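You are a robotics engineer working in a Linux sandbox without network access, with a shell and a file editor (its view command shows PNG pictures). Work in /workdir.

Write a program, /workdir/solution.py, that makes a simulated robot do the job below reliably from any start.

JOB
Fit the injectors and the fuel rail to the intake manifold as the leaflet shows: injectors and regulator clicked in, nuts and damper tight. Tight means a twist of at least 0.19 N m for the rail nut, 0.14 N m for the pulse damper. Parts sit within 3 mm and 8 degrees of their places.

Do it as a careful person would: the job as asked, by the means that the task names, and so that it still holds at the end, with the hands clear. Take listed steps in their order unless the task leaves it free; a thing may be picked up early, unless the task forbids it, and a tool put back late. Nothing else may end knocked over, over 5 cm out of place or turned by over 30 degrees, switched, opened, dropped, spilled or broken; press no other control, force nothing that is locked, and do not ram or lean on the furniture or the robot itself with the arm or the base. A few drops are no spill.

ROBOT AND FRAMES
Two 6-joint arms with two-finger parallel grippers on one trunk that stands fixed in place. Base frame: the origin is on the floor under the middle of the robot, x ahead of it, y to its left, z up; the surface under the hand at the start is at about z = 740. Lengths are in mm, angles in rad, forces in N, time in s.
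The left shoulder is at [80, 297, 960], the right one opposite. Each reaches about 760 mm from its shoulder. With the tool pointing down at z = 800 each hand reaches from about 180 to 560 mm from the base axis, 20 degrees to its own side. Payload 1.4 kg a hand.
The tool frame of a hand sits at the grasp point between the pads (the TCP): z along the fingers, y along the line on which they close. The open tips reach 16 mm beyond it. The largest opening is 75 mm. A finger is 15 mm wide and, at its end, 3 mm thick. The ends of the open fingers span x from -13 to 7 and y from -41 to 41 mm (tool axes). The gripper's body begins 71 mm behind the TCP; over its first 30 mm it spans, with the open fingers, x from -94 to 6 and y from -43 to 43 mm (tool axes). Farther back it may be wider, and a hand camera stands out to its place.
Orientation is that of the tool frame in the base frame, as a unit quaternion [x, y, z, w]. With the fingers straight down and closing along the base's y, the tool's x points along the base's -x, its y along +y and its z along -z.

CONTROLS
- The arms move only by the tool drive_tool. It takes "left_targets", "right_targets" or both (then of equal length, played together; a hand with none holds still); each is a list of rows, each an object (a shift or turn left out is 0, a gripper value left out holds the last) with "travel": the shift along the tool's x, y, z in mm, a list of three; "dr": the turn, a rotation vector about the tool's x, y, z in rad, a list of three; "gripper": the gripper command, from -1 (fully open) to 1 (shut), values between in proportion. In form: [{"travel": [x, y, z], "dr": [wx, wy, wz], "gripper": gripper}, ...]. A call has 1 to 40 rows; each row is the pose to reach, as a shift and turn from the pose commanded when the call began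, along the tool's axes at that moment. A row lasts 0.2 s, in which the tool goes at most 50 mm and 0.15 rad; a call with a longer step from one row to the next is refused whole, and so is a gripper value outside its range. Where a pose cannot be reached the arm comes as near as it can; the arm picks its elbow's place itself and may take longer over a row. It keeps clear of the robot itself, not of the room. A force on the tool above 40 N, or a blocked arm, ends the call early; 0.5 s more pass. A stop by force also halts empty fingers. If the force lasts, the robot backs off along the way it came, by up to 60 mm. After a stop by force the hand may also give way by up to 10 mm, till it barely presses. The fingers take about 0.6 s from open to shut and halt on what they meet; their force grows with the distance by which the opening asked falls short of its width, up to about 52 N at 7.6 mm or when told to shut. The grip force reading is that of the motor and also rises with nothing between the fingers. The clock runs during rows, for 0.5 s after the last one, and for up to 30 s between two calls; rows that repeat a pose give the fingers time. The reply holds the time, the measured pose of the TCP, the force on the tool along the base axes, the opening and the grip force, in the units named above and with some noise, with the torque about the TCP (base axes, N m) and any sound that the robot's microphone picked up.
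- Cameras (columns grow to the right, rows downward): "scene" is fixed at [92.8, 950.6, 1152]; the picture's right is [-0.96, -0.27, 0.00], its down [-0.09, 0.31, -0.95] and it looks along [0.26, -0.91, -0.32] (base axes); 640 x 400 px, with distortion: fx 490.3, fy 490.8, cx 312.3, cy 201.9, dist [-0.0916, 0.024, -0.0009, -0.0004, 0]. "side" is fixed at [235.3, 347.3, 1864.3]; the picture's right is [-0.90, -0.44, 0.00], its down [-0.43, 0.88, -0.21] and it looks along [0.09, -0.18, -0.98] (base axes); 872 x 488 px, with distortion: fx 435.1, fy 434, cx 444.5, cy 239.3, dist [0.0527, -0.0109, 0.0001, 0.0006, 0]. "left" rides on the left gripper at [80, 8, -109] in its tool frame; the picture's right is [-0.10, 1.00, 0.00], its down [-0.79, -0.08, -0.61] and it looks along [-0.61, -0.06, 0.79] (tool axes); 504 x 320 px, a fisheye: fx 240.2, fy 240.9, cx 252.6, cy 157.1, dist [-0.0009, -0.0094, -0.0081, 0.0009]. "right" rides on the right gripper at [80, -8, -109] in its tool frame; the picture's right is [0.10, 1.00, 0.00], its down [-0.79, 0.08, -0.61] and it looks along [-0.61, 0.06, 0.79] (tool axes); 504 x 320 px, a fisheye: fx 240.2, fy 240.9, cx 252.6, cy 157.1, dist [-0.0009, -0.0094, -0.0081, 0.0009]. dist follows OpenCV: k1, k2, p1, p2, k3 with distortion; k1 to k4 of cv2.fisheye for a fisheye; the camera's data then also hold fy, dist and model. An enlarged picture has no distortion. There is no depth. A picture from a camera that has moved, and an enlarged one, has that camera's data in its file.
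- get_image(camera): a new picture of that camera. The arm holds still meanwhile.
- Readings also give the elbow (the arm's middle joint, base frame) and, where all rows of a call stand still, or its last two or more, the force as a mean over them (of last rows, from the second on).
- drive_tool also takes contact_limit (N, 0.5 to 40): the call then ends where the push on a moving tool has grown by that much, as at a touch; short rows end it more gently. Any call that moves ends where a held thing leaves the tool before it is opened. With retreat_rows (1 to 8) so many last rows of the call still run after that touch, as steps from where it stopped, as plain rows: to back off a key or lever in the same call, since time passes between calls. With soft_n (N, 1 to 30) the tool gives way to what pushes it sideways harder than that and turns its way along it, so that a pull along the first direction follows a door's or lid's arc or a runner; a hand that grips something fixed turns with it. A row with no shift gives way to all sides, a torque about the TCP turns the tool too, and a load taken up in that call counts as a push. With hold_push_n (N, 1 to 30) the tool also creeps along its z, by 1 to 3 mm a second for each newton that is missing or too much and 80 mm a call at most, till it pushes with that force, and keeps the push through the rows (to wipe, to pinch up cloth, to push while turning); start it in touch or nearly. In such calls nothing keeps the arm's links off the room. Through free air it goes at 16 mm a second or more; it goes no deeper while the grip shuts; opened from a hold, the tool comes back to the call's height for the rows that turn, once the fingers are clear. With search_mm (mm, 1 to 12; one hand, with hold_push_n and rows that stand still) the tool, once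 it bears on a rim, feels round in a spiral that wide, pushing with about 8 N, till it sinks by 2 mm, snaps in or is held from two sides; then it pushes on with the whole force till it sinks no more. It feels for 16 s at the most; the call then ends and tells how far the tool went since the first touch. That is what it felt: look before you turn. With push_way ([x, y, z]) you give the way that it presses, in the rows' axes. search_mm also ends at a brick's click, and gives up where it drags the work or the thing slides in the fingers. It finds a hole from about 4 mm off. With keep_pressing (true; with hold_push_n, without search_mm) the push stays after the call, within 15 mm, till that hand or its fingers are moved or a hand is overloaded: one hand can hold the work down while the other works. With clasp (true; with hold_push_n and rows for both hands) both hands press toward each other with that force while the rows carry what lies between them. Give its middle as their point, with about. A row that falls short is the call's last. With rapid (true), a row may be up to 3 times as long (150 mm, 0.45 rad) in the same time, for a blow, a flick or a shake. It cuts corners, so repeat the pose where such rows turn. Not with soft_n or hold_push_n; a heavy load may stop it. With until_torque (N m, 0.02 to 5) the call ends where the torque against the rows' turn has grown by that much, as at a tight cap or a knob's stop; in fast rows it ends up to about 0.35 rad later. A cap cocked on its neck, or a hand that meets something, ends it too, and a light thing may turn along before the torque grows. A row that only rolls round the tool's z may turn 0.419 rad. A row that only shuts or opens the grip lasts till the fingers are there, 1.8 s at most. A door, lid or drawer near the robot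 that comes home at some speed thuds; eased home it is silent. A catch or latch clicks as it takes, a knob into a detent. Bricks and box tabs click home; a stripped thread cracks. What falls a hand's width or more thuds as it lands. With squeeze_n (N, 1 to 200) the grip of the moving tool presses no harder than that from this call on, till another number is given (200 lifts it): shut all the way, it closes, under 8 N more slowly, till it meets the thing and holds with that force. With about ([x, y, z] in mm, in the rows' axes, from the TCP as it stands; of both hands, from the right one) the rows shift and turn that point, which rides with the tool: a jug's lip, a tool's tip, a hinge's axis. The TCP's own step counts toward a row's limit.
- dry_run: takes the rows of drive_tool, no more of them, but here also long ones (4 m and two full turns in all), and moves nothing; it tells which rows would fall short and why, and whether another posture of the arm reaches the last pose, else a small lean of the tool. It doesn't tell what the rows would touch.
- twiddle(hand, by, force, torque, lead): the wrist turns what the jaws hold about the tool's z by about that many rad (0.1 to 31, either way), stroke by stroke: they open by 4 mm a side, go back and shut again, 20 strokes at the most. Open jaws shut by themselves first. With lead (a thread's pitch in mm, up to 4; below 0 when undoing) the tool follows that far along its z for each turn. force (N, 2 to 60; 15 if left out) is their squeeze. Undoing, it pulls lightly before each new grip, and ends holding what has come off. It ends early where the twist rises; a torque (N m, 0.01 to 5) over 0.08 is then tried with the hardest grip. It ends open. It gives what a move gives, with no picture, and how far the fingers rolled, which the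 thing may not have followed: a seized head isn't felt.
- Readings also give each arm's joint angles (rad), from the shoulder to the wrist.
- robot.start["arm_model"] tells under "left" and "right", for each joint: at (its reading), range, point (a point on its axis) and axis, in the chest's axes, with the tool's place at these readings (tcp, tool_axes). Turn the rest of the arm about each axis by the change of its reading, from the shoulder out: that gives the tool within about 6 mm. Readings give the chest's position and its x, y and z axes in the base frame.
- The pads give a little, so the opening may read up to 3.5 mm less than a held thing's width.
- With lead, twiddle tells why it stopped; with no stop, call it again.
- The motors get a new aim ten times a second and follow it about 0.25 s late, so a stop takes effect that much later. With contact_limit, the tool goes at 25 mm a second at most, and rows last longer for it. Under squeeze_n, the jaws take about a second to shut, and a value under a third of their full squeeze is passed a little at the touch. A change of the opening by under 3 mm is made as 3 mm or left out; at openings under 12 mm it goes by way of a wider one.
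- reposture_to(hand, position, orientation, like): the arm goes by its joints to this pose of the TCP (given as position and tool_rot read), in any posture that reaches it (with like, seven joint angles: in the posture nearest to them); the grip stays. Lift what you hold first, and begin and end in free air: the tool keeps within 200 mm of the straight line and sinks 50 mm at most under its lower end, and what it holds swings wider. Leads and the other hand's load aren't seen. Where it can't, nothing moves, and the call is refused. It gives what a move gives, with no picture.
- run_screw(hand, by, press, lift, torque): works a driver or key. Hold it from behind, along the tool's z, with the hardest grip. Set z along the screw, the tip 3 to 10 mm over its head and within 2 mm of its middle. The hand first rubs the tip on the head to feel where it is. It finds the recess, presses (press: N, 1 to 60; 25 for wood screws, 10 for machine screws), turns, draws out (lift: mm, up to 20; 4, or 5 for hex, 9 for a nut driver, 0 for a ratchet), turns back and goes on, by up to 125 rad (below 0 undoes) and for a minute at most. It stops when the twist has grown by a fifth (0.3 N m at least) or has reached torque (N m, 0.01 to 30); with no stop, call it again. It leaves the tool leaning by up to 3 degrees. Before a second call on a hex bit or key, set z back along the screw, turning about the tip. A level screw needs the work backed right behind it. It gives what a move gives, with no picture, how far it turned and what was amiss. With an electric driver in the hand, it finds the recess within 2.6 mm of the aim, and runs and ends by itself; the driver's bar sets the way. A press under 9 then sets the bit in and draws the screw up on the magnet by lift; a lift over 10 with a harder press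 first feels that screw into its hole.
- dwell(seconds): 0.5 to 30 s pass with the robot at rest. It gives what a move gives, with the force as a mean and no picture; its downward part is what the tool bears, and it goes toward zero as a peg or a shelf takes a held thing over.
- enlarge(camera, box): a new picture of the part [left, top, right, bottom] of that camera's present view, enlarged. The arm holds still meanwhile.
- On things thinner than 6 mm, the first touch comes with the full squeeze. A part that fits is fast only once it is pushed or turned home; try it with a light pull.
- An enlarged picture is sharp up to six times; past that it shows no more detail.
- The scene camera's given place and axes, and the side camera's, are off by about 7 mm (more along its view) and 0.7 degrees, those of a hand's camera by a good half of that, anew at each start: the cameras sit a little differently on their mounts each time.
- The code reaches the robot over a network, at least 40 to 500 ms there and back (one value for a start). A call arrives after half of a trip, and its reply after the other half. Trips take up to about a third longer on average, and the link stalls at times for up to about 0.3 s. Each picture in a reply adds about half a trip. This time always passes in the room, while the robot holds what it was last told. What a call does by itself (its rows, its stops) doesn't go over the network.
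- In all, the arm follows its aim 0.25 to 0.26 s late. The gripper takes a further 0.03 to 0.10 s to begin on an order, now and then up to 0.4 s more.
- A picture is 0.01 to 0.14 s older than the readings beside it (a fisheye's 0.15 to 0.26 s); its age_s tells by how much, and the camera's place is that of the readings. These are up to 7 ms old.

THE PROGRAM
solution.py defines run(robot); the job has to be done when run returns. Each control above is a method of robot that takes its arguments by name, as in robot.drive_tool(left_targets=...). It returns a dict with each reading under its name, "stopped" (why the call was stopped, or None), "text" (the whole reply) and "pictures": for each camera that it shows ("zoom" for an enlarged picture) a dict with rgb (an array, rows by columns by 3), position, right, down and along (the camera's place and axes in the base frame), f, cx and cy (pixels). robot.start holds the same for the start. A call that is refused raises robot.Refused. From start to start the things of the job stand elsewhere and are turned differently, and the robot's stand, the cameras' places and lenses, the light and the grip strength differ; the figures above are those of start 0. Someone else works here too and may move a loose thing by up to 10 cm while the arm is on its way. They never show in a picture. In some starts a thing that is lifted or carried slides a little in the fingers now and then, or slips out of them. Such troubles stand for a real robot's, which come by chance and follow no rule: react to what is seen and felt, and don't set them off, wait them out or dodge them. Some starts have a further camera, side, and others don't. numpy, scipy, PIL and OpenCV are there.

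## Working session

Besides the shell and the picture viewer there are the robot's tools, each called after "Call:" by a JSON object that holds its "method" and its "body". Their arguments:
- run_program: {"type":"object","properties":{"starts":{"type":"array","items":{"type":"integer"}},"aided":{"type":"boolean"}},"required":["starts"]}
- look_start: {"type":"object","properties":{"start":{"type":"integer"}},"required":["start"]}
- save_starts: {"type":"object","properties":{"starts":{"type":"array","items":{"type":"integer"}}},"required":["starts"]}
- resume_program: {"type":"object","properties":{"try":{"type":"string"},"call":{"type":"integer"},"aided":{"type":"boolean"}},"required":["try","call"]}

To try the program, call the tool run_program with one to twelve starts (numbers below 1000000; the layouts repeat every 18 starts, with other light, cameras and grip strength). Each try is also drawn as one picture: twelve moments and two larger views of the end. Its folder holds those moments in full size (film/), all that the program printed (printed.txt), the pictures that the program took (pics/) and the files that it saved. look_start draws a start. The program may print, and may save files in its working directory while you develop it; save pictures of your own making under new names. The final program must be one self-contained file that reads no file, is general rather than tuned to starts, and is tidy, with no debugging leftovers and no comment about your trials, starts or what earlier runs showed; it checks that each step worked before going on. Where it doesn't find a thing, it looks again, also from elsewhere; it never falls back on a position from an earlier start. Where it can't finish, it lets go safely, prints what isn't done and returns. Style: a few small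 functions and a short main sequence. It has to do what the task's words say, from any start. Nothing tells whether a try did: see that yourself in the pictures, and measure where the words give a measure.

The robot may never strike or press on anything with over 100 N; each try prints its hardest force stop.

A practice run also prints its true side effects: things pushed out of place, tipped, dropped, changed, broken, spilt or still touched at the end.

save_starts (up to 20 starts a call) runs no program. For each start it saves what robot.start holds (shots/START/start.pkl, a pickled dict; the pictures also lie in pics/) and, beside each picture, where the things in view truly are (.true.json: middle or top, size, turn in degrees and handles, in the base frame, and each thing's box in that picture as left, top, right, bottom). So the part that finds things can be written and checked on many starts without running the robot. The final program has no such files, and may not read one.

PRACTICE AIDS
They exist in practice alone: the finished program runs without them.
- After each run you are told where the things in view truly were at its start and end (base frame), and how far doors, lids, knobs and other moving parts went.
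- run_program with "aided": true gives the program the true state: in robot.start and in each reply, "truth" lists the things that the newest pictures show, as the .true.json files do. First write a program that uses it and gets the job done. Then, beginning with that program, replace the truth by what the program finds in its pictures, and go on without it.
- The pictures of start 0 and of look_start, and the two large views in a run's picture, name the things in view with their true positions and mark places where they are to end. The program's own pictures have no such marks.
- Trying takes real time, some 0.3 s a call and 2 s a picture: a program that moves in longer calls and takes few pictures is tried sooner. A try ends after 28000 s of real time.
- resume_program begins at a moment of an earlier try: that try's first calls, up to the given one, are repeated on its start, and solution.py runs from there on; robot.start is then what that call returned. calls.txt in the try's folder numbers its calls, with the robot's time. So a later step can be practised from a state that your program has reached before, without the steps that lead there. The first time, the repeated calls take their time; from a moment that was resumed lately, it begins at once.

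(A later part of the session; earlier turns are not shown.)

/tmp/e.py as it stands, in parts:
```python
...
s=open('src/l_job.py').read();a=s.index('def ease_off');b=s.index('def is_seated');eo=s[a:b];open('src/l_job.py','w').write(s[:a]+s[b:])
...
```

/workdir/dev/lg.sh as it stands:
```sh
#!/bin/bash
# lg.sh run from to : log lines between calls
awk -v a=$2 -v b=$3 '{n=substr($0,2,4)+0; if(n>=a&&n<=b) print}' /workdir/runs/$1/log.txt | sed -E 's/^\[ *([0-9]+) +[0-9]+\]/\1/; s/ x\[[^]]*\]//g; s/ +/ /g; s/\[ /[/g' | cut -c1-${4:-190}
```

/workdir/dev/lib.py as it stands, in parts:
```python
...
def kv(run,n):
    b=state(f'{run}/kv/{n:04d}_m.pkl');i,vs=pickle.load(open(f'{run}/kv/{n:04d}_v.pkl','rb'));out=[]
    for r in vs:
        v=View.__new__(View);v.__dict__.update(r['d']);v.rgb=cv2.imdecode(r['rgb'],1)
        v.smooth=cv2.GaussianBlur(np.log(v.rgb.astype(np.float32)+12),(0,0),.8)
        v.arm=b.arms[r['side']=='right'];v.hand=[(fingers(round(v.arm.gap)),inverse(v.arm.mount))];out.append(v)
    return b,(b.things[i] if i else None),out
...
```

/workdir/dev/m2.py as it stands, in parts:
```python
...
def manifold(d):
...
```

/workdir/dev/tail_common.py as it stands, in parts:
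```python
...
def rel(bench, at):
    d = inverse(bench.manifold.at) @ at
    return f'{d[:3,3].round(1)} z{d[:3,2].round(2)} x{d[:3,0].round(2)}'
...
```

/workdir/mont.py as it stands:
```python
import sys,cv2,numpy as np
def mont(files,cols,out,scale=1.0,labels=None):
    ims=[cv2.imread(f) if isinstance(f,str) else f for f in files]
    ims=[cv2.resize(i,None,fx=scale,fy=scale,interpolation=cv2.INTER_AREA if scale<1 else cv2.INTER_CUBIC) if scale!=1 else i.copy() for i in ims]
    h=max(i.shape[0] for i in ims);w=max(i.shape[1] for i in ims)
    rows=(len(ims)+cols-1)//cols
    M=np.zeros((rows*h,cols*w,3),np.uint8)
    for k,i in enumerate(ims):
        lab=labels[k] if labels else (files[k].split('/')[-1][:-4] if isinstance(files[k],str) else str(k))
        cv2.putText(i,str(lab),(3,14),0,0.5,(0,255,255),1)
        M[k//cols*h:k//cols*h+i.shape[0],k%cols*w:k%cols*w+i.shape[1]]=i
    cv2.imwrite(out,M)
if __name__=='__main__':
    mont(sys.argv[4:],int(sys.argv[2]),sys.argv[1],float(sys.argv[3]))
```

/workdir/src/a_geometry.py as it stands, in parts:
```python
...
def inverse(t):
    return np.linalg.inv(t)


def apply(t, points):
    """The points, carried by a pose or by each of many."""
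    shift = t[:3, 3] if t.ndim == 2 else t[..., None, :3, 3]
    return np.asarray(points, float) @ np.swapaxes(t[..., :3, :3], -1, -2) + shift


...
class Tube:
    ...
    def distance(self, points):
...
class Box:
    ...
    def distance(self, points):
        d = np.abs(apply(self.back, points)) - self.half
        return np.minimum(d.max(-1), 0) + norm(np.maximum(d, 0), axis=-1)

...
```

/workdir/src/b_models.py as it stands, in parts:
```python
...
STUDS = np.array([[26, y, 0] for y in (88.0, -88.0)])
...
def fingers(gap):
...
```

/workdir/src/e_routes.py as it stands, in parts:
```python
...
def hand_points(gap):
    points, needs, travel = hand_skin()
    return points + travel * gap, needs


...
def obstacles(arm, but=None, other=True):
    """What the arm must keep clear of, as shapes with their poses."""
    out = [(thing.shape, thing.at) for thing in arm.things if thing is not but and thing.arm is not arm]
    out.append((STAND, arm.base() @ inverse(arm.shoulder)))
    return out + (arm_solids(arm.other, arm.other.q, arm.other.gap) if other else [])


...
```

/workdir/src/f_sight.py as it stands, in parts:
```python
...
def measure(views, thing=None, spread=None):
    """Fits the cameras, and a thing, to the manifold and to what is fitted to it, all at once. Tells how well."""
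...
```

```bash
cd /workdir && dev/lg.sh 032_start1 130 305 150; echo; dev/lg.sh 032_start6 127 372 150
```

```text
130 inspect injector [638. 210. 751.] 0.51 [88.4 260. 7. ] z[0.45 0.89 0.01]
130 SURVEY {'rail rest': 0} [537.21 -97.02 740. ]
130 grip left seal h13 t0.45 [-113.3 295.1 22.7] z[0.01 -0. 1. ]
134 look left seal 0.78 moved [1.1 -0.2 0.1] [-112.2 294.9 22.8] z[0.01 -0. 1. ]
138 look left seal 0.76 moved [0.1 0.6 0.2] [-112.1 295.5 23. ] z[0.01 -0. 1. ]
141 gripped l F [-0.2 -0.1 -0.1] gap 20.0 [-111.4 294.3 35.8]
144 hold left 0.67 [-1. 0.2 -0.8 0.1 -0.1 0. ] gap 20.0
152 measure 0.68 0.6s l[-0.9 3.8 1. ] r[1.3 -0.5 -2.2] hold[0.8 -0.3 0.4 -1.1 -0.4 0.1] [-1.3 134.8 61.1] z[-0.01 -0.02 1. ]
163 measure 0.62 0.7s l[-0.4 -0.7 -0.6] r[-0.3 -0.1 0.2] hold[0.3 0. 0.1 0.1 -0.2 -0. ] [-1.7 130.9 49.4] z[0.01 -0. 1. ]
173 measure 0.61 0.6s l[-0.2 -0.3 0.1] r[0.1 0.1 -0.1] hold[0. -0.2 -0. -0.8 0.2 -0. ] [0.2 131.2 49.9] z[-0.01 -0. 1. ]
184 measure 0.65 0.6s l[-0.1 -0.6 0.4] r[-0.2 -0.2 0.1] hold[0.1 0.1 0.1 0.5 -0.3 -0. ] [1.3 130.2 50.6] z[0.01 0.01 1. ]
194 measure 0.64 0.6s l[0.7 1.3 -0.6] r[-0.1 -0. -0. ] hold[-0.1 0.1 -0.1 0.3 0.1 -0. ] [1.3 132. 48.7] z[0. 0.01 1. ]
205 measure 0.63 0.7s l[-0.5 -0.5 0.7] r[0.2 0.1 -0.1] hold[0.1 -0.2 0. -0.7 0.1 -0. ] [0.9 130.5 50. ] z[-0.01 -0.01 1. ]
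214 measure 0.66 0.6s l[-0.8 -1.4 -0.7] r[-0.1 -0. 0.1] hold[0.1 0. -0. -0. -0.3 0.3] [-0.2 129.8 48.9] z[-0. 0. 1.]
221 measure 0.63 0.6s l[0.2 -0. 0.5] r[0.1 0.1 -0.1] hold[-0.1 0. 0. 0.2 0.3 -0.1] [1. 131.8 50. ] z[-0. 0. 1.]
223 push4 l F [-4.5 2.8 6.3] gap 20.0 load [-0.3 130.1 46.2] z[-0. 0.02 1. ]
224 press4 False l F [-6. 5.2 6.2] gap 20.0 load [-2.4 130.3 45.1] z[0.01 0.01 1. ]
225 push3 l F [-6.3 3.2 5.1] gap 20.0 load [-2.5 130.6 45.2] z[0. 0.01 1. ]
235 measure 0.68 0.7s l[0.8 2.3 -0.2] r[1.8 0.7 -2. ] hold[-1.2 -0.1 0. -0.1 5.4 -0.2] [2.2 132.9 56.8] z[-0.07 0.07 1. ]
246 measure 0.67 1.0s l[0.7 1.6 5.5] r[-0.8 0.2 0.3] hold[-0. 0. -0.1 -0.4 0.2 -0. ] [-1.3 133.7 58. ] z[0. 0.01 1. ]
247 !! drive_tool stopped in row 1 (left hand): the force on the tool passed its limit at 41 N (the readings are from after the stop); the commanded p
247 TROUBLE the left arm was stopped on its way <follow <slide <line_up <enter <fit_part <carry_out
252 recovered None
261 measure 0.66 0.8s l[-0.8 -0.8 -3.3] r[1. -0.5 -1. ] hold[0.1 0.1 0.1 0.4 -0.4 0.1] [-1.7 130.1 62.3] z[0.02 -0. 1. ]
272 measure 0.67 0.6s l[1.5 -1.7 9.5] r[-0.4 0.3 0.4] hold[-0. 0.1 -0.1 0.4 -0.3 -0.1] [-0. 128.9 61.2] z[0.01 0.01 1. ]
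274 !! drive_tool stopped in row 1 (left hand): the force on the tool passed its limit at 46 N (the readings are from after the stop); the commanded p
274 TROUBLE the left arm was stopped on its way <follow <settle <slide <line_up <enter <fit_part <carry_out
279 recovered None
288 measure 0.57 0.6s l[-1.7 0.4 -8.1] r[0.6 0.4 -0.7] hold[-0.2 0.2 -0.1 0.3 0.1 -0.3] [-2.7 130.1 59.1] z[0.02 0.01 1. ]
299 measure 0.66 0.6s l[-1. -1.5 1.4] r[0.1 -0.6 0. ] hold[0.1 -0.1 0.1 -0.2 0.2 -0.1] [-1.9 130.5 58.9] z[-0.01 0. 1. ]
302 !! drive_tool stopped in row 1 (left hand): the force on the tool passed its limit at 42 N (the readings are from after the stop); the commanded p
302 TROUBLE the left arm was stopped on its way <follow <settle <slide <line_up <enter <fit_part <carry_out

127 inspect injector [361. 385. 751.] 0.59 [-150.5 471.4 5.6] z[0.69 -0.72 0.03]
127 SURVEY {} [476.6 -50.56 740. ]
127 grip left seal h13 t0.15 [-85.9 349.6 25.5] z[0. -0.01 1. ]
132 look left seal 0.71 moved [0.2 -0.9 0.9] [-85.8 348.7 26.4] z[0.01 -0.01 1. ]
138 look left seal 0.73 moved [0.1 0.4 0.2] [-85.7 349.1 26.6] z[0.01 -0.02 1. ]
142 gripped l F [1. 0.1 0.8] gap 20.2 [-84.9 348.6 39.8]
145 hold left 0.70 [0.1 -0.4 -1.7 -0.1 0.8 0. ] gap 20.2
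155 measure 0.66 0.7s l[1.2 1.4 -0.8] r[1.1 0.1 -1.5] hold[0.1 -0.7 0.5 -1.1 1.8 -0. ] [-0.6 131.5 55.9] z[0.04 -0. 1. ]
166 measure 0.66 0.7s l[-0.4 -0.4 -0.2] r[-0.9 -0.1 -1. ] hold[-0. 0.1 -0.2 -0.4 0. 0. ] [-0.3 131.4 51.3] z[0.01 0. 1. ]
167 push4 l F [-0.4 0.3 1.5] gap 20.2 load [0.4 131.1 46.5] z[0. 0. 1.]
168 press4 False l F [-0.3 -0.3 -0.2] gap 20.2 load [0.6 131.6 44.9] z[0. -0. 1.]
169 push3 l F [2.1 -1.4 -0.6] gap 20.2 load [0.2 132. 44.1] z[0.01 -0. 1. ]
179 measure 0.66 0.8s l[0.4 1.2 -0. ] r[-0.7 -0.9 -0.6] [-0.2 130.9 44.1] z[0.05 0.2 0.98]
179 seated False 2 true [475.0, 82.0, 791.0] 49.0 11
179 PRESS_FLAT left
184 push3 l F [0.7 -0.1 3.8] gap 13.2 [0.9 134.7 60.4]
185 press9 False l F [-1.8 1.4 3.9] gap 13.2 [1. 134.7 60.2]
194 measure 0.51 2.5s l[0.2 -0.3 -0.4] r[-0.1 0.2 0.2] [-1. 130.8 42.8] z[0.24 0.28 0.93]
194 seated False 2 true [475.0, 82.0, 789.0] 50.0 0
194 PRESS_FLAT left
201 push3 l F [1.9 -1.3 4.5] gap 13.2 [3.5 136.9 60. ]
202 press9 False l F [-3.1 2.2 4.3] gap 13.2 [3.2 136.5 59.6]
211 measure 0.52 1.8s l[-0.4 -0.3 0.1] r[0.2 0. -0.1] [-1.3 131.5 42.6] z[0.32 0.18 0.93]
211 seated False 2 true [475.0, 82.0, 789.0] 50.0 0
211 PRESS_FLAT left
215 push3 l F [2.5 -1.5 6.4] gap 13.2 [2.2 137.1 59.7]
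216 press9 False l F [1.6 -0.6 6. ] gap 13.2 [1.5 135.6 59.4]
219 TROUBLE the seal does not sit in its place <fit_part <carry_out
225 recovered None
226 grip left seal h13 t0.15 [-61.9 317.3 25.2] z[0.01 -0. 1. ]
230 look left seal 0.73 moved [0.9 1.4 0.9] [-61. 318.7 26. ] z[0.01 -0.01 1. ]
234 look left seal 0.74 moved [-0.4 -1.4 0.1] [-61.3 317.4 26.2] z[0.01 -0.01 1. ]
237 gripped l F [0.5 -0.2 0. ] gap 20.0 [-60.9 317.6 38.1]
240 hold left 0.70 [-0.7 0. -0.7 -0.7 0.3 0. ] gap 20.0
249 measure 0.66 0.7s l[-0.6 -1. 0.4] r[0.2 0.6 -1.2] hold[0.9 -0.1 0.6 0.3 -0.7 -0. ] [0.1 131.9 59.6] z[0.01 0.01 1. ]
260 measure 0.68 0.8s l[0.5 0.6 0.3] r[0. 0.1 -0.2] hold[0.7 0. 4.5 0.2 -0.9 0.1] [-0.4 132.8 55.4] z[0.01 0.01 1. ]
271 measure 0.67 0.8s l[0.3 -0.3 0.3] r[0.2 -0.1 -0.1] hold[0.2 -0.1 3.8 -0.3 -0.8 0.1] [0.5 131.9 55.1] z[0.02 0.01 1. ]
274 push4 l F [0.6 0.8 5.5] gap 21.6 load [0.8 131.6 51.2] z[0.01 0.01 1. ]
275 press4 False l F [-5. 3.4 1. ] gap 21.3 load [0.9 131. 49.6] z[0.02 0. 1. ]
276 push3 l F [1.6 -0.6 6.4] gap 21.3 load [0.8 130.9 49.5] z[0.02 0. 1. ]
277 press4 False l F [-6.2 4. 3.1] gap 21.3 load [1. 131.3 49.1] z[0.02 -0. 1. ]
278 push3 l F [-3.7 1. 3.6] gap 21.3 load [1.1 131.2 49.4] z[0.02 -0. 1. ]
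289 measure 0.68 0.7s l[-0.2 0.7 -1.3] r[1.4 -1. -0.6] hold[0.2 0. 6.1 0.1 -0.1 0.1] [-1.4 134. 62.3] z[0.01 -0. 1. ]
300 measure 0.70 0.7s l[-0.1 -0.6 0.9] r[-0.3 -0.2 0. ] hold[0.2 -0. 0.2 0. -0.4 0.1] [0.4 132.1 55.6] z[0. 0. 1.]
301 push4 l F [-0.6 0.9 5.9] gap 21.3 load [0.3 131.6 55. ] z[0. 0.01 1. ]
302 press4 False l F [-2.5 1.7 5.6] gap 21.3 load [0.1 131.2 54.9] z[0. 0.01 1. ]
303 push3 l F [2.5 -1.5 6.6] gap 21.3 load [0.1 131.1 55.2] z[-0. 0.01 1. ]
304 push5 {'search_mm': 3} l F [3.5 -1.8 8.6] gap 21.4 load [0.7 131.9 55. ] z[0.02 0.01 1. ]
317 measure 0.70 0.7s l[-0. 0.2 -0.7] r[0.3 1. -0.2] hold[-0.1 -0. 0. -0.4 0.2 0. ] [0.6 132. 55.7] z[0.01 -0.01 1. ]
328 measure 0.70 0.8s l[1.1 -0. 3.8] r[-0.3 -0.2 0.1] hold[0.1 -0. 0.1 -0.1 -0. 0. ] [0.6 132. 55.5] z[0.01 0. 1. ]
331 push4 l F [0.7 0.1 6.3] gap 21.3 load [1.5 131. 58.1] z[0. 0. 1.]
332 press4 False l F [0.8 -0.1 6.7] gap 21.3 load [1.4 131. 58.1] z[0. 0. 1.]
333 push3 l F [-0.2 1.6 5.4] gap 21.4 load [1.5 130.9 58.4] z[0. 0. 1.]
334 push5 {'search_mm': 3} l F [0.5 -2.3 8.1] gap 21.3 load [2.9 133.7 58. ] z[-0. 0.01 1. ]
344 measure 0.69 0.9s l[-0.8 0.2 -2.2] r[-0.2 -0.5 -0.1] hold[-0.1 0.1 -0.2 0.2 -0.7 0. ] [1. 132. 55.7] z[0.01 0.01 1. ]
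355 measure 0.69 0.7s l[1.5 0. 3.2] r[-0.2 -0.1 0.1] hold[-0. -0. -0.1 -0.2 -0. -0. ] [1. 131.9 55.5] z[0. -0. 1.]
366 measure 0.69 0.7s l[1.6 -0.8 4.3] r[-0.2 0.2 -0.1] hold[0. -0. 0.1 -0. -0. -0. ] [1. 132. 55.6] z[-0. -0. 1.]
370 !! drive_tool stopped in row 1 (left hand): the force on the tool passed its limit at 40 N (the readings are from after the stop); the commanded p
370 TROUBLE the left arm was stopped on its way <follow <settle <slide <line_up <enter <fit_part <carry_out
```

```bash
cd /workdir && python3 mont.py /tmp/m.png 4 0.75 runs/032_start6/ov/0179_m[13].jpg runs/032_start6/ov/0194_m[13].jpg runs/032_start1/ov/0246_m[13].jpg runs/032_start1/ov/0272_m[13].jpg; ls runs/032_start1/film runs/032_start1/pics | head -30 | tr '\n' ' '
```

```text
runs/032_start1/film: 00_0s.png 01_40s.png 02_75s.png 03_108s.png 04_180s.png 05_262s.png 06_403s.png 07_554s.png 08_726s.png 09_848s.png 10_992s.png 11_1116s.png  runs/032_start1/pics: 000_left.json 000_left.png 000_right.json 000_right.png 000_scene.json 000_scene.png 000_side.json 000_side.png 004_zoom.json 004_zoom.png 008_zoom.json 008_zoom.png 013_zoom.json 013_zoom.png 016_zoom.json 
```

View /tmp/m.png

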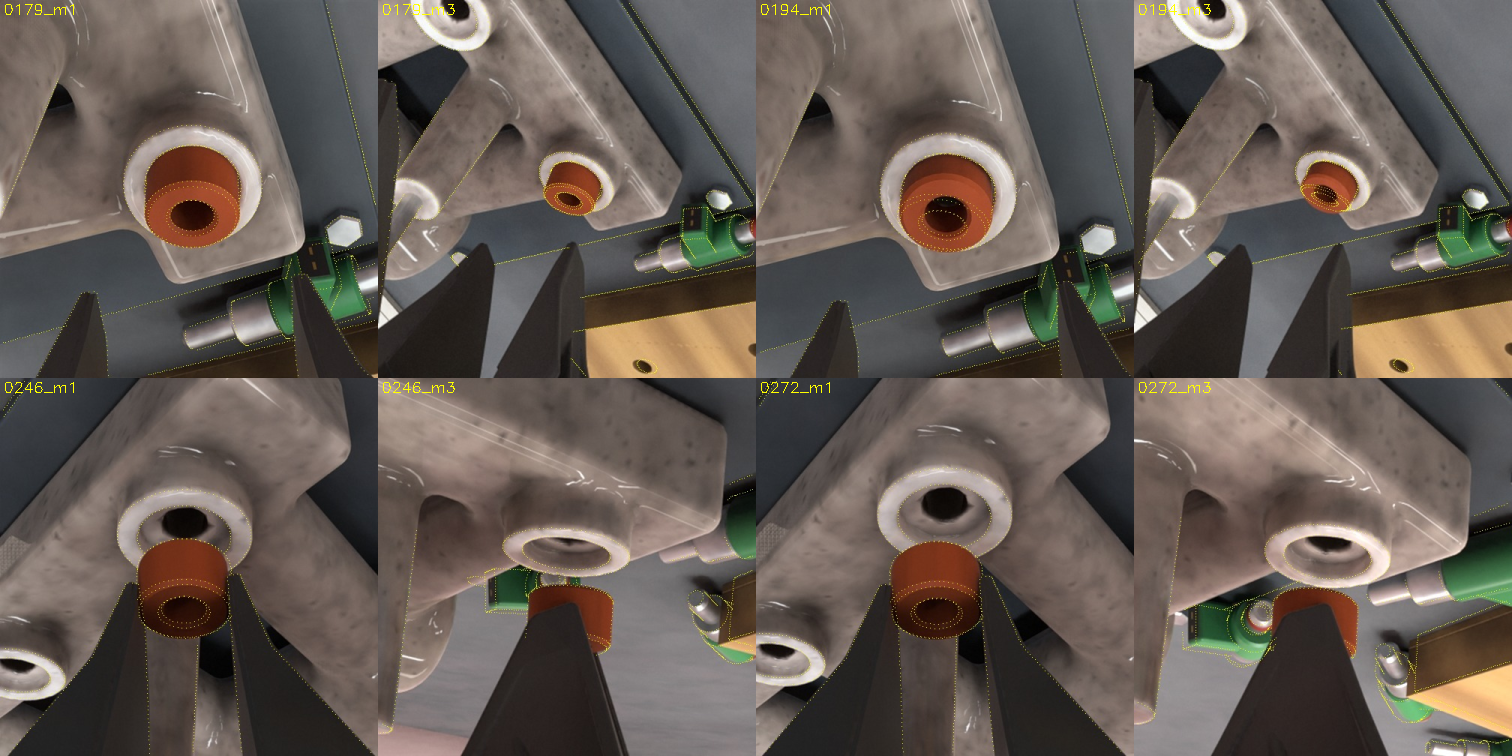

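```bash
cd /workdir && cat > /tmp/t.py <<'E'
import sys;sys.path.insert(0,'dev')
from lib import *
import lib
for n in (221,246,272,299):
    b,t,vs=kv('runs/032_start1',n);measure(vs,t);a=b.arms[0]
    print(n,'q',a.q.round(2),'other',b.arms[1].at[:3,3].round(),lib.rel(b,a.at))
    pts,needs=hand_points(a.gap);P=apply(a.at,pts)
    for sh,at in obstacles(a):
        d=sh.distance(apply(inverse(at),P),60);i=d.argmin()
        if d[i]<30: print('   ',len(sh),at[:3,3].round(),f'{d[i]:.1f}',pts[i].round(),apply(inverse(b.manifold.at),P[i]).round())
E
python3 /tmp/t.py; python3 mont.py /tmp/m.png 2 1 runs/032_start1/film/05_262s.png runs/032_start1/film/06_403s.png
```

```text
221 q [-0.47  0.96  1.11  0.68  0.2   0.3 ] other [486. -40. 879.] [ -1.3 134.6  72.6] z[ 0.3  -0.33 -0.89] x[-0.64  0.63 -0.45]
    22 [537. -97. 740.] 5.3 [-82. -22. -47.] [ 21.  83. 152.]
    7 [486. -40. 879.] 20.7 [-65. -44. -63.] [-10.  84. 159.]
246 q [-0.48  1.07  0.86  0.91  0.18  0.3 ] other [449. -18. 868.] [ -2.6 136.2  80.9] z[ 0.23 -0.28 -0.93] x[-0.67  0.65 -0.36]
    22 [537. -97. 740.] 5.4 [-65. -21. -40.] [ 17.  90. 143.]
272 q [-0.49  1.09  0.84  0.92  0.17  0.3 ] other [467. -25. 883.] [ -1.2 131.3  84. ] z[ 0.23 -0.28 -0.93] x[-0.67  0.65 -0.37]
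    22 [537. -97. 740.] 4.7 [-65. -21. -40.] [ 18.  85. 146.]
    7 [467. -25. 883.] 23.8 [ -2. -44. -83.] [-50. 122. 163.]
299 q [-0.49  1.06  0.88  0.89  0.15  0.29] other [467. -22. 882.] [ -3.6 132.6  81.9] z[ 0.25 -0.27 -0.93] x[-0.67  0.65 -0.36]
    22 [537. -97. 740.] 7.2 [-65. -21. -40.] [ 15.  86. 143.]
    7 [467. -22. 882.] 22.2 [ -2. -44. -83.] [-54. 122. 160.]
```

View /tmp/m.png

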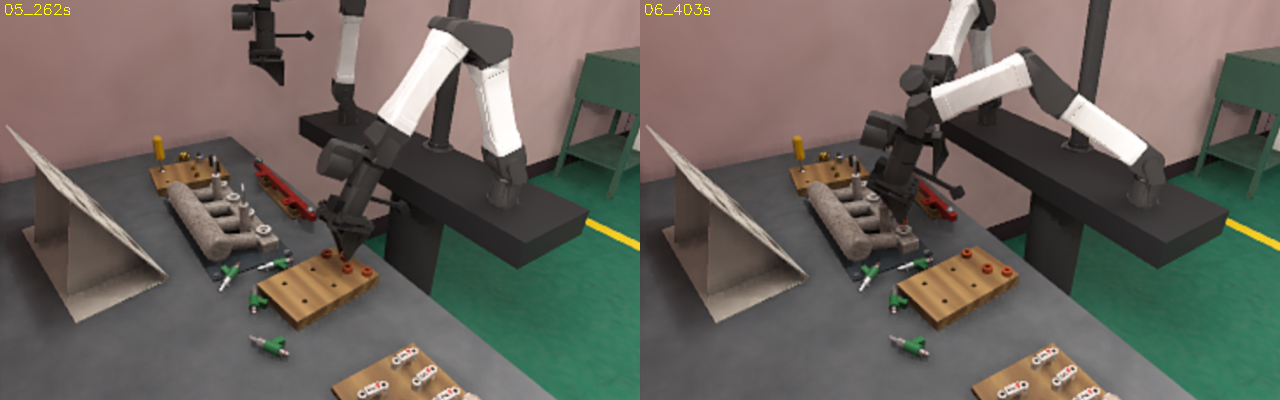

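```bash
cd /workdir && cat > /tmp/t.py <<'E'
import sys;sys.path.insert(0,'dev')
from lib import *
import lib
for run,ns in (('032_start1',(205,221,235,246,272,299)),):
  for n in ns:
    b,t,vs=kv('runs/'+run,n);measure(vs,t);a=b.arms[0]
    p=apply(inverse(a.at)@b.manifold.at,[STUDS[0]+Z*148]);print(n,p.round(1),[round(s.distance(p)[0],1) for s in fingers(20)],lib.rel(b,t.at)[:22])
E
python3 /tmp/t.py; dev/lg.sh 032_start4 198 480 150 | grep -v "look\|inspect" | awk 'NR<14 || /^(3[0-9][0-9]|4[5-7][0-9]) /'
```

```text
205 [[-79.4 -13.6 -44.5]] [np.float64(52.1), np.float64(32.9), np.float64(32.0), np.float64(30.2), np.float64(26.5), np.float64(0.8), np.float64(18.5)] [  0.9 130.5  50. ] z[
221 [[-80.2 -15.4 -43.8]] [np.float64(53.1), np.float64(31.3), np.float64(33.7), np.float64(31.2), np.float64(28.4), np.float64(1.8), np.float64(19.2)] [  0.9 131.7  50. ] z[
235 [[-77.8 -17.5 -37.5]] [np.float64(49.9), np.float64(25.1), np.float64(34.1), np.float64(31.0), np.float64(30.4), np.float64(6.8), np.float64(25.5)] [  2.2 132.8  56.8] z[
246 [[-74.7 -16.7 -42.3]] [np.float64(52.0), np.float64(28.3), np.float64(34.1), np.float64(26.5), np.float64(29.6), np.float64(1.2), np.float64(20.7)] [ -1.3 133.7  57.9] z[
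272 [[-69.7 -13.6 -40.8]] [np.float64(47.8), np.float64(28.6), np.float64(30.2), np.float64(22.3), np.float64(26.3), np.float64(0.3), np.float64(22.2)] [  0.  129.   61.2] z[
299 [[-72.7 -11.9 -42.5]] [np.float64(48.3), np.float64(31.4), np.float64(29.3), np.float64(24.6), np.float64(24.7), np.float64(0.9), np.float64(20.5)] [ -1.9 130.4  58.9] z[
198 measure 0.70 0.5s l[1.1 0.5 -1.1] r[0.2 -0.2 -0.2] [0.6 132.2 42.3] z[0. -0. 1.]
198 seated True 2 true [475.0, 82.0, 789.0] 25.0 0
198 FITTED seal 289s
199 grip left seal h13 t0.00 [-91.6 285.1 22.8] z[0.01 0.01 1. ]
208 recovered [382.92 240.65 769.31]
208 LOOK_FOR seal [382.92 240.65 769.31]
215 grip left seal h13 t0.00 [-87.1 286.2 23.8] z[-0. 0. 1.]
229 gripped l F [0.3 -0.5 0.8] gap 20.7 [-86. 286.6 37.5]
232 hold left 0.70 [0. 1.3 -0.9 -0. -0.3 -0.2] gap 20.7
240 measure 0.63 0.8s l[-2.5 -5.5 -1.8] r[0.1 -0.9 -1.8] hold[0.1 -0.3 0.2 0. 1. 0.5] [0.8 39.8 57.9] z[-0.02 0.02 1. ]
251 measure 0.64 0.8s l[0.3 0.6 -0.5] r[-0.1 0.1 -0.3] hold[0.1 -0.1 0.1 0.2 0.6 -0.5] [0.2 46.7 52.6] z[-0.01 0.01 1. ]
262 measure 0.63 0.8s l[0.6 0.4 -0.3] r[-0.1 0.1 -0.1] hold[-0.3 0. 0.1 -0. 0.2 0.1] [-0.6 47.3 50. ] z[0. -0.01 1. ]
273 measure 0.64 0.7s l[0.4 0.4 0.4] r[-0.1 0. 0. ] hold[0. 0.1 -0.1 0.1 0.1 0.1] [-0.2 46. 52.8] z[-0. 0. 1.]
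306 measure 0.64 0.8s l[-0.5 -0.3 -0.3] r[-0.2 0.1 -0.1] hold[-0. -0.1 0.1 -0.1 -0. -0. ] [-0.9 45.6 50.7] z[-0. -0. 1.]
317 measure 0.62 0.8s l[-0.5 -0.8 0.2] r[0.2 0.3 0.2] hold[-0. 0.1 -0.1 0.2 0. -0.2] [0.8 44.8 51.8] z[-0. 0. 1.]
318 push4 l F [-0.8 -0.6 5. ] gap 20.7 load [1.1 42.3 40.7] z[-0. 0.01 1. ]
319 press4 False l F [0.9 -2.1 5. ] gap 20.7 load [1.4 42. 39.5] z[-0. 0. 1.]
320 push3 l F [-0.6 -0.5 5.1] gap 20.7 load [1.3 41.9 39.3] z[-0. 0. 1.]
330 measure 0.56 1.7s l[0.5 -0.6 -1.6] r[1.1 0.9 1.9] [-2.7 43. 37.5] z[-0.15 -0.09 0.98]
330 seated False 2 true [475.0, -6.0, 791.0] -149.0 12
330 PRESS_FLAT left
335 push3 l F [-0.3 1.6 5.8] gap 12.6 [-1.4 42.5 58.4]
336 press9 False l F [-3.5 2.2 4.5] gap 12.6 [-1.2 42.8 58.5]
345 measure 0.53 0.8s l[0.2 0. 1. ] r[0.7 -0.3 0.8] [0.5 44.8 41.5] z[-0.35 -0.28 0.9 ]
345 seated False 2 true [475.0, -6.0, 789.0] -150.0 0
345 PRESS_FLAT left
349 push3 l F [-1.2 0.1 4.7] gap 12.6 [-2.2 40.8 60.2]
350 press9 False l F [-6.1 4.6 3.3] gap 12.6 [-1.8 41.4 60.2]
359 measure 0.54 0.8s l[0.6 0.5 -0.1] r[0.3 0.1 0.6] [0.4 44.7 41.6] z[-0.33 -0.26 0.91]
359 seated False 2 true [476.0, -6.0, 789.0] -150.0 0
359 PRESS_FLAT left
364 push3 l F [1. -1.3 4.9] gap 12.6 [-0.8 40.6 60. ]
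365 press9 False l F [-2.2 1.8 5.2] gap 12.6 [-0.5 41. 59.8]
368 TROUBLE the seal does not sit in its place <fit_part <carry_out
374 recovered None
375 grip left seal h13 t0.00 [-67.1 317. 22.4] z[0. 0.01 1. ]
388 gripped l F [1.2 -0.8 -0.1] gap 20.7 [-61.4 317. 34.8]
391 hold left 0.71 [-0. 1.2 -0.1 0.2 0.1 0. ] gap 20.4
399 measure 0.65 0.9s l[-0.4 -0.3 -0.3] r[-0.5 0.1 -0.1] hold[-0.1 -0.5 0.4 -0.4 1.1 0.2] [-0.5 47.4 59. ] z[-0.01 0.02 1. ]
454 measure 0.63 0.6s l[1.1 -0.3 2.3] r[0.1 0.2 0.3] hold[-0.1 -0.1 0.3 0.4 -0. -0. ] [1.5 45.5 53.7] z[-0. 0.01 1. ]
465 measure 0.63 0.8s l[1.1 -0.7 2.9] r[0.3 -0.2 0.3] hold[-0. 0.1 -0. 0. -0.2 -0.1] [1.4 45.3 53.7] z[-0. 0. 1.]
476 measure 0.63 0.7s l[-0.2 -1.6 1.8] r[0.1 -0. 0.3] hold[0. 0.1 0.1 1. -0.5 -0.2] [1.2 45.1 53.5] z[0. -0.01 1. ]
479 !! drive_tool stopped in row 1 (left hand): the force on the tool passed its limit at 40 N (the readings are from after the stop); the commanded p
479 TROUBLE the left arm was stopped on its way <follow <settle <slide <line_up <enter <fit_part <carry_out
```

```bash
cd /workdir && dev/lg.sh 032_start3 0 9999 170 | grep -E "SURVEY|TROUBLE|FITTED|LOOK_FOR|PUT_AWAY|SET_DOWN|!!|seated|^[0-9]+ grip |press[23]" | grep -v "no way" | awk '$1>480'
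```

```text
596 !! drive_tool stopped in row 1 (right hand): the force on the tool passed its limit at 42 N (the readings are from after the stop); the commanded pose is now the meas
596 TROUBLE the right arm was stopped on its way <follow <settle <slide <line_up <enter <fit_part <carry_out
632 seated True 2 true [425.0, -231.0, 789.0] 176.0 0
632 FITTED seal 802s
633 grip left injector h27 t2.10 [-24.6 188.6 20.9] z[0.94 0.31 -0.15]
652 grip right injector h72 t0.30 [-75.1 62.4 313.7] z[-0.23 -0.75 0.62]
709 !! drive_tool None {} ['heard: snap', 'stops so far: 1, the hardest at 42 N']
709 press23 True r F [-2.3 -1.4 1.3] gap 10.0 load [-3.1 -41.8 36.5] z[0.01 -0. 1. ]
719 seated True 2 true [416.0, -144.0, 816.0] -89.0 0
719 FITTED injector 914s
721 grip left injector h27 t1.50 [40. 403. 8.2] z[-0.38 0.93 0.02]
740 grip right injector h72 t0.30 [14.6 156. 238.8] z[-0.8 -0.55 0.25]
783 !! drive_tool None {} ['heard: snap', 'stops so far: 1, the hardest at 42 N']
783 press23 True r F [3.1 -0.4 3.5] gap 10.0 load [-0.6 -132.6 36.7] z[0.01 0. 1. ]
793 seated True 2 true [416.0, -232.0, 816.0] -89.0 0
793 FITTED injector 1021s
794 grip left injector h27 t1.50 [123.7 239. 9.1] z[0.01 1. -0. ]
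815 grip right injector h72 t0.00 [14.9 156. 237.8] z[-0.8 -0.54 0.25]
899 !! drive_tool None {} ['heard: snap', 'stops so far: 1, the hardest at 42 N']
899 press23 True r F [1.5 0.9 2.3] gap 10.0 load [-1. 43.5 37.1] z[-0. 0. 1.]
911 seated True 1 true [416.0, -56.0, 816.0] -91.0 0
911 FITTED injector 1164s
913 grip left injector h27 t1.50 [192.2 445.6 11.4] z[-0.36 -0.93 -0. ]
930 grip right injector h72 t0.30 [-28.6 189.1 183.5] z[-0.7 -0.55 0.45]
970 !! drive_tool None {} ['heard: snap', 'stops so far: 1, the hardest at 42 N']
970 press23 True r F [5.1 4.3 6.3] gap 10.0 load [-1.4 132.4 36.7] z[0. -0. 1.]
980 seated True 2 true [416.0, 32.0, 816.0] -90.0 0
980 FITTED injector 1258s
981 grip right spacer h27 t0.45 [-35.4 -337.9 30. ] z[-0.01 0.01 1. ]
1046 seated True 2 true [452.0, -188.0, 855.0] 14.0 0
1046 FITTED spacer 1331s
1047 grip right spacer h27 t0.45 [-15.4 -384.3 28.4] z[-0.01 0.02 1. ]
1102 seated True 2 true [451.0, -11.0, 855.0] -7.0 0
1102 FITTED spacer 1395s
1103 grip right rail h0 t1.80 [-124.6 32.2 13.3] z[-0.03 0. 1. ]
1172 !! drive_tool None {} ['heard: pop, pop', 'stops so far: 1, the hardest at 42 N']
1175 !! drive_tool None {} ['heard: pop', 'stops so far: 1, the hardest at 42 N']
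1176 !! drive_tool None {} ['heard: pop', 'stops so far: 1, the hardest at 42 N']
1187 seated False 1 true [440.0, -100.0, 867.0] -90.0 5
1187 TROUBLE the rail does not sit in its place <fit_part <carry_out
1194 grip right rail h0 t1.80 [1.3 -0.7 101.6] z[-0.13 0. 0.99]
1289 seated False 2 true [440.0, -100.0, 867.0] -90.0 6
1289 TROUBLE the rail does not sit in its place <fit_part <carry_out
1296 grip right rail h0 t1.80 [2.3 -0.2 101.2] z[-0.13 0.01 0.99]
1364 seated True 2 true [440.0, -100.0, 867.0] -90.0 1
1364 FITTED rail 1667s
1366 grip right nut h11 t0.15 [21.2 -314.8 26.8] z[-0.01 0. 1. ]
1473 !! drive_tool stopped in row 28 (right hand): the torque grew by the amount asked; the commanded pose is now the measured one {} ['stops so far: 1, the hardest at 42
1497 seated True 1 true [451.0, -188.0, 883.0] -65.0 0
1497 FITTED nut 1911s
1498 grip right nut h10 t0.30 [40.8 -361.2 27.1] z[-0.01 0.01 1. ]
1515 !! drive_tool stopped in row 6 (right hand): the held thing left the tool; the commanded pose is now the measured one {} ['heard: thud', 'stops so far: 1, the hardes
1515 TROUBLE the right arm was stopped on its way <follow <move <line_up <enter <fit_part <carry_out
1519 LOOK_FOR nut [506.27 -156.1 912.12]
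```

```bash
cd /workdir && dev/lg.sh 032_start3 1103 1540 150 | grep -v " look \|swing"
```

```text
1103 grip right rail h0 t1.80 [-124.6 32.2 13.3] z[-0.03 0. 1. ]
1120 gripped r F [1.8 1.4 2. ] gap 20.0 [-124.3 36.3 34.9]
1124 hold right 0.68 [0.7 0.9 0.3 0.5 0.2 -1.3] gap 20.0
1133 measure 0.58 0.8s r[1.6 -2.3 2.1] l[-0.3 -0.1 -0.3] hold[-0.6 -1.5 -0.4 -1.4 1.3 0.1] [1.3 -4.6 141.4] z[0.02 0.03 1. ]
1142 measure 0.54 2.3s r[-0. -0.1 1.1] l[0. 0. -0.] hold[-0.6 0.5 -1.6 -0.1 0.4 0.3] [-0.1 0.3 128.3] z[0.02 -0. 1. ]
1151 measure 0.57 0.8s r[-0.1 0.4 -0.6] l[0.3 0.2 -0.1] hold[0. -0.3 0.8 -0. 0.3 -0.2] [1.1 0.4 123. ] z[0.01 -0. 1. ]
1162 measure 0.58 0.9s r[1. -0.6 -0.1] l[0. -0. -0.1] hold[-0.2 -0.1 -0.1 0. 0.1 0.1] [0.8 -0.9 121.2] z[0.01 0. 1. ]
1169 measure 0.58 0.9s r[0. -0. -0.4] l[0. 0. 0.1] hold[0.1 -0.2 0.3 -0. -0.1 0. ] [1.1 0. 122.5] z[0. 0. 1.]
1172 !! drive_tool None {} ['heard: pop, pop', 'stops so far: 1, the hardest at 42 N']
1172 push4 r F [0.6 -0.8 2.3] gap 20.0 load [0.5 -0.2 110.9] z[0. -0. 1.]
1173 press6 False r F [-0.3 -0.7 1.7] gap 20.0 load [0.4 0.1 109.5] z[0. -0.01 1. ]
1174 push3 r F [-1.3 -0.7 2.5] gap 20.0 load [0.4 -0. 109.4] z[0. -0.01 1. ]
1175 !! drive_tool None {} ['heard: pop', 'stops so far: 1, the hardest at 42 N']
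1175 press6 False r F [-1.5 -3.6 -1.1] gap 20.0 load [0.9 0.3 108.6] z[-0. -0. 1.]
1176 !! drive_tool None {} ['heard: pop', 'stops so far: 1, the hardest at 42 N']
1176 push3 r F [-0.2 1.1 1.3] gap 20.0 load [0.9 -0.4 102.4] z[0. 0. 1.]
1187 measure 0.53 1.2s r[-4.7 3. -1.8] l[-3.4 0.8 0.1] [1.3 -0.7 101.6] z[-0.13 0. 0.99]
1187 seated False 1 true [440.0, -100.0, 867.0] -90.0 5
1187 TROUBLE the rail does not sit in its place <fit_part <carry_out
1193 recovered None
1194 grip right rail h0 t1.80 [1.3 -0.7 101.6] z[-0.13 0. 0.99]
1211 gripped r F [-0.2 -0.1 3.4] gap 20.0 [-2.5 1.1 124.6]
1215 hold right 0.68 [1.1 2.8 0.1 2.5 -0.1 -1.3] gap 20.0
1224 measure 0.51 2.3s r[1.6 -0.4 2.3] l[-1.5 0.2 -0.5] hold[-1.1 -2.2 -2. -2.7 1.6 0.4] [2.1 -2.1 140.9] z[0.02 0.05 1. ]
1235 measure 0.56 0.8s r[0.8 -1.3 2.9] l[0.1 0.1 -0.1] hold[1. 0.2 -3. -0.3 -2.8 0.4] [1.8 -0.8 129.7] z[-0.02 0. 1. ]
1243 measure 0.57 0.8s r[-0.6 1.1 -1.1] l[0. 0. 0.1] hold[0.1 0. 0.7 -0. 0.3 -0.2] [1.4 0.9 123.4] z[-0.01 0. 1. ]
1254 measure 0.55 0.7s r[-0.4 -0.1 -0.4] l[0.2 0.2 -0.1] hold[-0.1 -0.1 0.7 0.1 0.5 -0.1] [1.7 0.3 125. ] z[-0. -0. 1.]
1265 measure 0.57 0.8s r[0.2 -0.3 -0.7] l[0. 0.1 -0. ] hold[0.1 -0.2 1.1 0. 0.5 -0.3] [1. -0.7 122.4] z[0.01 -0. 1. ]
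1276 measure 0.59 0.8s r[0.5 -0.6 2.1] l[-0. 0. -0.] hold[-0.7 0.6 -2.5 -0.1 -0. 0.5] [0.7 0.3 122.6] z[0.01 -0. 1. ]
1277 push4 r F [-3.3 -1.9 1.6] gap 20.0 load [-0.7 -0.1 102.7] z[0.01 0.01 1. ]
1278 press6 False r F [-1.9 -0.9 2.8] gap 20.0 load [-0.8 0. 102.6] z[0.01 0. 1. ]
1279 push3 r F [-1.3 0.2 3.5] gap 20.0 load [-0.7 -0.2 102.6] z[0.01 0. 1. ]
1289 measure 0.52 2.6s r[-2.1 2.6 -4.5] l[-1.3 0.3 -0.9] [2.3 -0.2 101.2] z[-0.13 0.01 0.99]
1289 seated False 2 true [440.0, -100.0, 867.0] -90.0 6
1289 TROUBLE the rail does not sit in its place <fit_part <carry_out
1295 recovered None
1296 grip right rail h0 t1.80 [2.3 -0.2 101.2] z[-0.13 0.01 0.99]
1311 gripped r F [1.8 1.8 1.4] gap 20.0 [-0.8 1.2 124.2]
1315 hold right 0.68 [0.7 1.2 0.3 1. 0.2 -1.2] gap 20.0
1324 measure 0.53 0.8s r[0.9 -0.5 1.5] l[-0.7 0.1 -1.9] hold[-0.4 -1.6 -1.8 -1.9 0.4 0.3] [1.8 -2.2 139.7] z[-0. 0.03 1. ]
1332 measure 0.56 0.8s r[0.4 -0.1 1.7] l[0.1 0.2 -0. ] hold[0.9 0. -4.9 -0.2 -2.7 0.4] [1.9 0.4 124. ] z[-0.03 0. 1. ]
1341 measure 0.52 2.6s r[0.1 -0.7 -2.4] l[0.5 0.3 -0.1] hold[-0.8 -0.1 3.1 0.4 3. -0.5] [1.3 -0.5 126.5] z[0.02 -0. 1. ]
1350 measure 0.56 0.9s r[1.1 -1.6 2.7] l[-0.2 0.1 -0. ] hold[-0.5 0.6 -2.9 -0.2 -0.1 0.4] [0.8 -0.3 123.8] z[0.02 -0. 1. ]
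1351 push4 r F [-0.1 0.6 1.5] gap 19.6 load [-0.6 -0.9 102.1] z[0.03 0. 1. ]
1352 press6 False r F [-3.2 -1.5 -0.9] gap 19.6 load [-0.1 -1.1 102. ] z[0.03 0. 1. ]
1353 push3 r F [-4.9 -2.7 -0.5] gap 19.6 load [-0.1 -0.8 102. ] z[0.03 0. 1. ]
1364 measure 0.49 3.2s r[0.6 0.6 -5.2] l[-0.4 0.2 0.5] [-0. 0.3 102.5] z[0.04 0. 1. ]
1364 seated True 2 true [440.0, -100.0, 867.0] -90.0 1
1364 FITTED rail 1667s
1366 grip right nut h11 t0.15 [21.2 -314.8 26.8] z[-0.01 0. 1. ]
1375 gripped r F [-0.7 0.1 0.9] gap 12.0 [21.9 -314.7 39.5]
1378 hold right 0.74 [-0.4 -0. 0.1 0.3 0.4 -0.1] gap 12.0
1386 measure 0.56 0.9s r[1.7 1.2 -3.2] l[1.1 3.2 -0.9] hold[0.4 0.4 0.5 0.3 0.7 -1.9] [28.4 -86.7 154.8] z[-0.01 -0. 1. ]
1397 measure 0.58 0.9s r[-0.3 -0.2 -0.6] l[-0.2 0.6 -0.4] hold[0. -0. -0.1 -0.1 -0.7 0.2] [26.3 -88. 152.4] z[0.01 0.01 1. ]
1399 push4 r F [0.2 -0.5 4.8] gap 12.0 load [26. -87.5 142.7] z[0. 0.01 1. ]
1404 strokes left -0.44 ('t0.90', array([-0.26, -1.31]))
1404 strokes right 0.85 ('t0.00', array([-4.19, -7.33]))
1409 measure 0.65 0.5s r[0.4 1. -1.9] [26.3 -87.9 145.2] z[0. -0.01 1. ]
1432 measure 0.63 0.6s r[0.6 -0.8 -0.2] [26.3 -88.2 142.1] z[0. -0.01 1. ]
1455 measure 0.64 0.6s r[-0.4 1.4 -0.6] [26.3 -88.3 139.6] z[-0.01 -0.01 1. ]
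1473 !! drive_tool stopped in row 28 (right hand): the torque grew by the amount asked; the commanded pose is now the measured one {} ['stops so far: 
1488 tighten 0.43 0.38 0.70 0.43 12.0 true [451.0, -188.0, 883.0] -65.0 0
1497 measure 0.53 2.0s r[-1.6 4.2 -0.3] l[-1.6 2.2 1.8] [25.4 -86.3 137. ] z[-0.02 0.02 1. ]
1497 seated True 1 true [451.0, -188.0, 883.0] -65.0 0
1497 FITTED nut 1911s
1498 grip right nut h10 t0.30 [40.8 -361.2 27.1] z[-0.01 0.01 1. ]
1510 gripped r F [0.2 0.5 1.4] gap 12.0 [42.3 -362.3 38.9]
1513 hold right 0.74 [0.8 1.6 1.5 0.9 -0.6 -0.6] gap 12.0
1515 !! drive_tool stopped in row 6 (right hand): the held thing left the tool; the commanded pose is now the measured one {} ['heard: thud', 'stops s
1515 TROUBLE the right arm was stopped on its way <follow <move <line_up <enter <fit_part <carry_out
1519 recovered [506.27 -156.1 912.12]
1519 LOOK_FOR nut [506.27 -156.1 912.12]
1527 inspect nut [506. -179. 750.] 0.67 [68.5 -77.7 6.7] z[-0.02 0.03 1. ]
1527 TROUBLE there is no way to bring the nut to its place <fetch <fit_part <carry_out
1531 recovered None
1531 TROUBLE there is no way to bring the nut to its place <fetch <fit_part <carry_out
1535 recovered None
1535 TROUBLE there is no way to bring the nut to its place <fetch <fit_part <carry_out
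1539 recovered None
1539 TROUBLE there is no way to bring the nut to its place <fetch <fit_part <carry_out
```

```bash
cd /workdir && grep -l "pop" runs/*/log.txt; for f in $(grep -l "pop" runs/0[12]*/log.txt); do echo == $f; grep -B3 -A3 "pop" $f | sed -E 's/ x\[[^]]*\]//g; s/ +/ /g' | cut -c1-200 | head -40; done; cat runs/032_start3/printed.txt | tail -3; ls runs/032_start3
```

```text
runs/019_start0/log.txt
runs/020_start0/log.txt
runs/032_start3/log.txt
== runs/019_start0/log.txt
[ 888 40] open [ 17.4 -83.9 143.5] F [-1.4 -3.6 3.5] M [-0.01 -0.1 0. ] gap 22.4 889.0 157.0 0
[ 889 44] back [ 12.1 -99. 142.6] F [4.2 1.1 2.8] M [-0.01 0.08 -0.07] gap 22.4 889.0 161.0 0
[ 890 44] shut [ 15.5 -102. 142.6] F [-0.2 -4.1 1. ] M [ 0.02 0. -0.1 ] gap 10.8 889.0 148.0 0
[ 891 49] !! drive_tool stopped in row 13 (right hand): the torque grew by the amount asked; the commanded pose is now the measured one {} ['heard: pop, pop, pop, pop', 'stopped in row 13 (right hand)
[ 891 49] turned [ 6.9 -79.7 142.5] F [3.8 1.1 2.6] M [-0.06 0.08 0.02] gap 10.8 888.0 67.0 0
[ 891 49] time_s: 1287.3
left_position: [283.7, 392.1, 1009.0]
--
right joints allow a turn about the tool's z of: [1.222, -2.967]
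chest position: [0.1, 0.1, 960.1]
chest axes: [[1.0, 0.0, 0.0], [0.0, 1.0, 0.0], [0.0, 0.0, 1.0]]
heard: pop, pop, pop, pop
stopped in row 13 (right hand): the torque grew by the amount asked; the commanded pose is now the measured one
== runs/020_start0/log.txt
[ 925 141] turned [ 24.5 -89. 144.2] F [-2.9 -1.1 2.6] M [ 0.07 -0.09 0.26] gap 13.8 883.0 -60.0 0
[ 926 144] back [ 33. -85.2 144.2] F [5.7 4.6 4.5] M [ 0.06 0.12 -0.1 ] gap 26.7 883.0 -60.0 0
[ 927 150] turned [ 24.9 -90.8 142.6] F [-2.5 -2.1 1. ] M [ 0.04 -0.02 0.28] gap 15.1 882.0 -156.0 0
[ 928 153] !! drive_tool None {} ['heard: pop']
[ 928 153] back [ 28.1 -84.2 143.3] F [3.4 3.6 4.7] M [ 0.08 0.08 -0.1 ] gap 27.3 882.0 -155.0 0
[ 929 158] turned [ 24.4 -89.4 144.2] F [3.5 2.4 6.8] M [ 0. 0.05 -0.06] gap 12.4 883.0 -155.0 0
[ 930 161] back [ 32.9 -84.3 143. ] F [-2.1 -0.4 5.7] M [-0.01 0.08 -0.08] gap 27.3 883.0 -155.0 0
Trouble: there is no way to bring the nut to its place.
Trouble: there is no way to bring the nut to its place.
GAVE UP there is no way to bring the nut to its place
calls.txt
film
film.png
kv
log.txt
ov
pics
printed.txt
solution.py
st
```

```bash
cd /workdir && grep -o "heard: [a-z, ]*" runs/0[012]*/log.txt | sort | uniq -c; for r in 016 017 018 019; do ls -d runs/${r}_*; grep -n -i "rail" runs/${r}_*/log.txt | head -3 | cut -c1-140; done; sed -n 1172,1178p runs/032_start3/calls.txt | cut -c1-200; grep -c . runs/032_start3/calls.txt; ls start0 start0/pics | head -30 | tr '\n' ' '; ls *.png | head -30
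```

```text
      1 runs/014_start0/log.txt:heard: snap
      4 runs/015_start0/log.txt:heard: snap
      2 runs/019_start0/log.txt:heard: pop, pop, pop, pop
      1 runs/020_start0/log.txt:heard: pop
      1 runs/027_start0/log.txt:heard: snap
runs/016_start0
16:[ 829   478]     truth fuel rail [([438.0, -1.0, 882.0], -91.0, 5)]
19:[ 832   481]     truth fuel rail [([438.0, -1.0, 882.0], -91.0, 5)]
22:[ 835   484]     truth fuel rail [([438.0, -1.0, 882.0], -91.0, 5)]
runs/017_start0
7:[ 811    42]     truth fuel rail [([440.0, 1.0, 867.0], -90.0, 1)]
11:[ 820    54]     truth fuel rail [([439.0, 1.0, 867.0], -90.0, 2)]
14:[ 830    61]     truth fuel rail [([439.0, 0.0, 867.0], -90.0, 3)]
runs/018_start0
4:[ 874    62]     truth rail nut [([451.0, -88.0, 890.0], -29.0, 0), ([366.0, -310.0, 771.0], -103.0, 0)]
6:[ 875    64]     truth rail nut [([451.0, -88.0, 890.0], -89.0, 0), ([366.0, -310.0, 771.0], -103.0, 0)]
8:[ 876    66]     truth rail nut [([451.0, -88.0, 890.0], -138.0, 0), ([366.0, -310.0, 771.0], -103.0, 0)]
runs/019_start0
1172 1467.7 s drive_tool
1173 1471.7 s drive_tool
1174 1474.3 s drive_tool
1175 1478.3 s drive_tool
1176 1480.5 s drive_tool
1177 1482.1 s drive_tool
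1178 1483.1 s drive_tool
1556
start0: pics  start0/pics: 000_left.json 000_left.png 000_right.json 000_right.png 000_scene.json 000_scene.png 000_side.json 000_side.png ls: cannot access '*.png': No such file or directory
```

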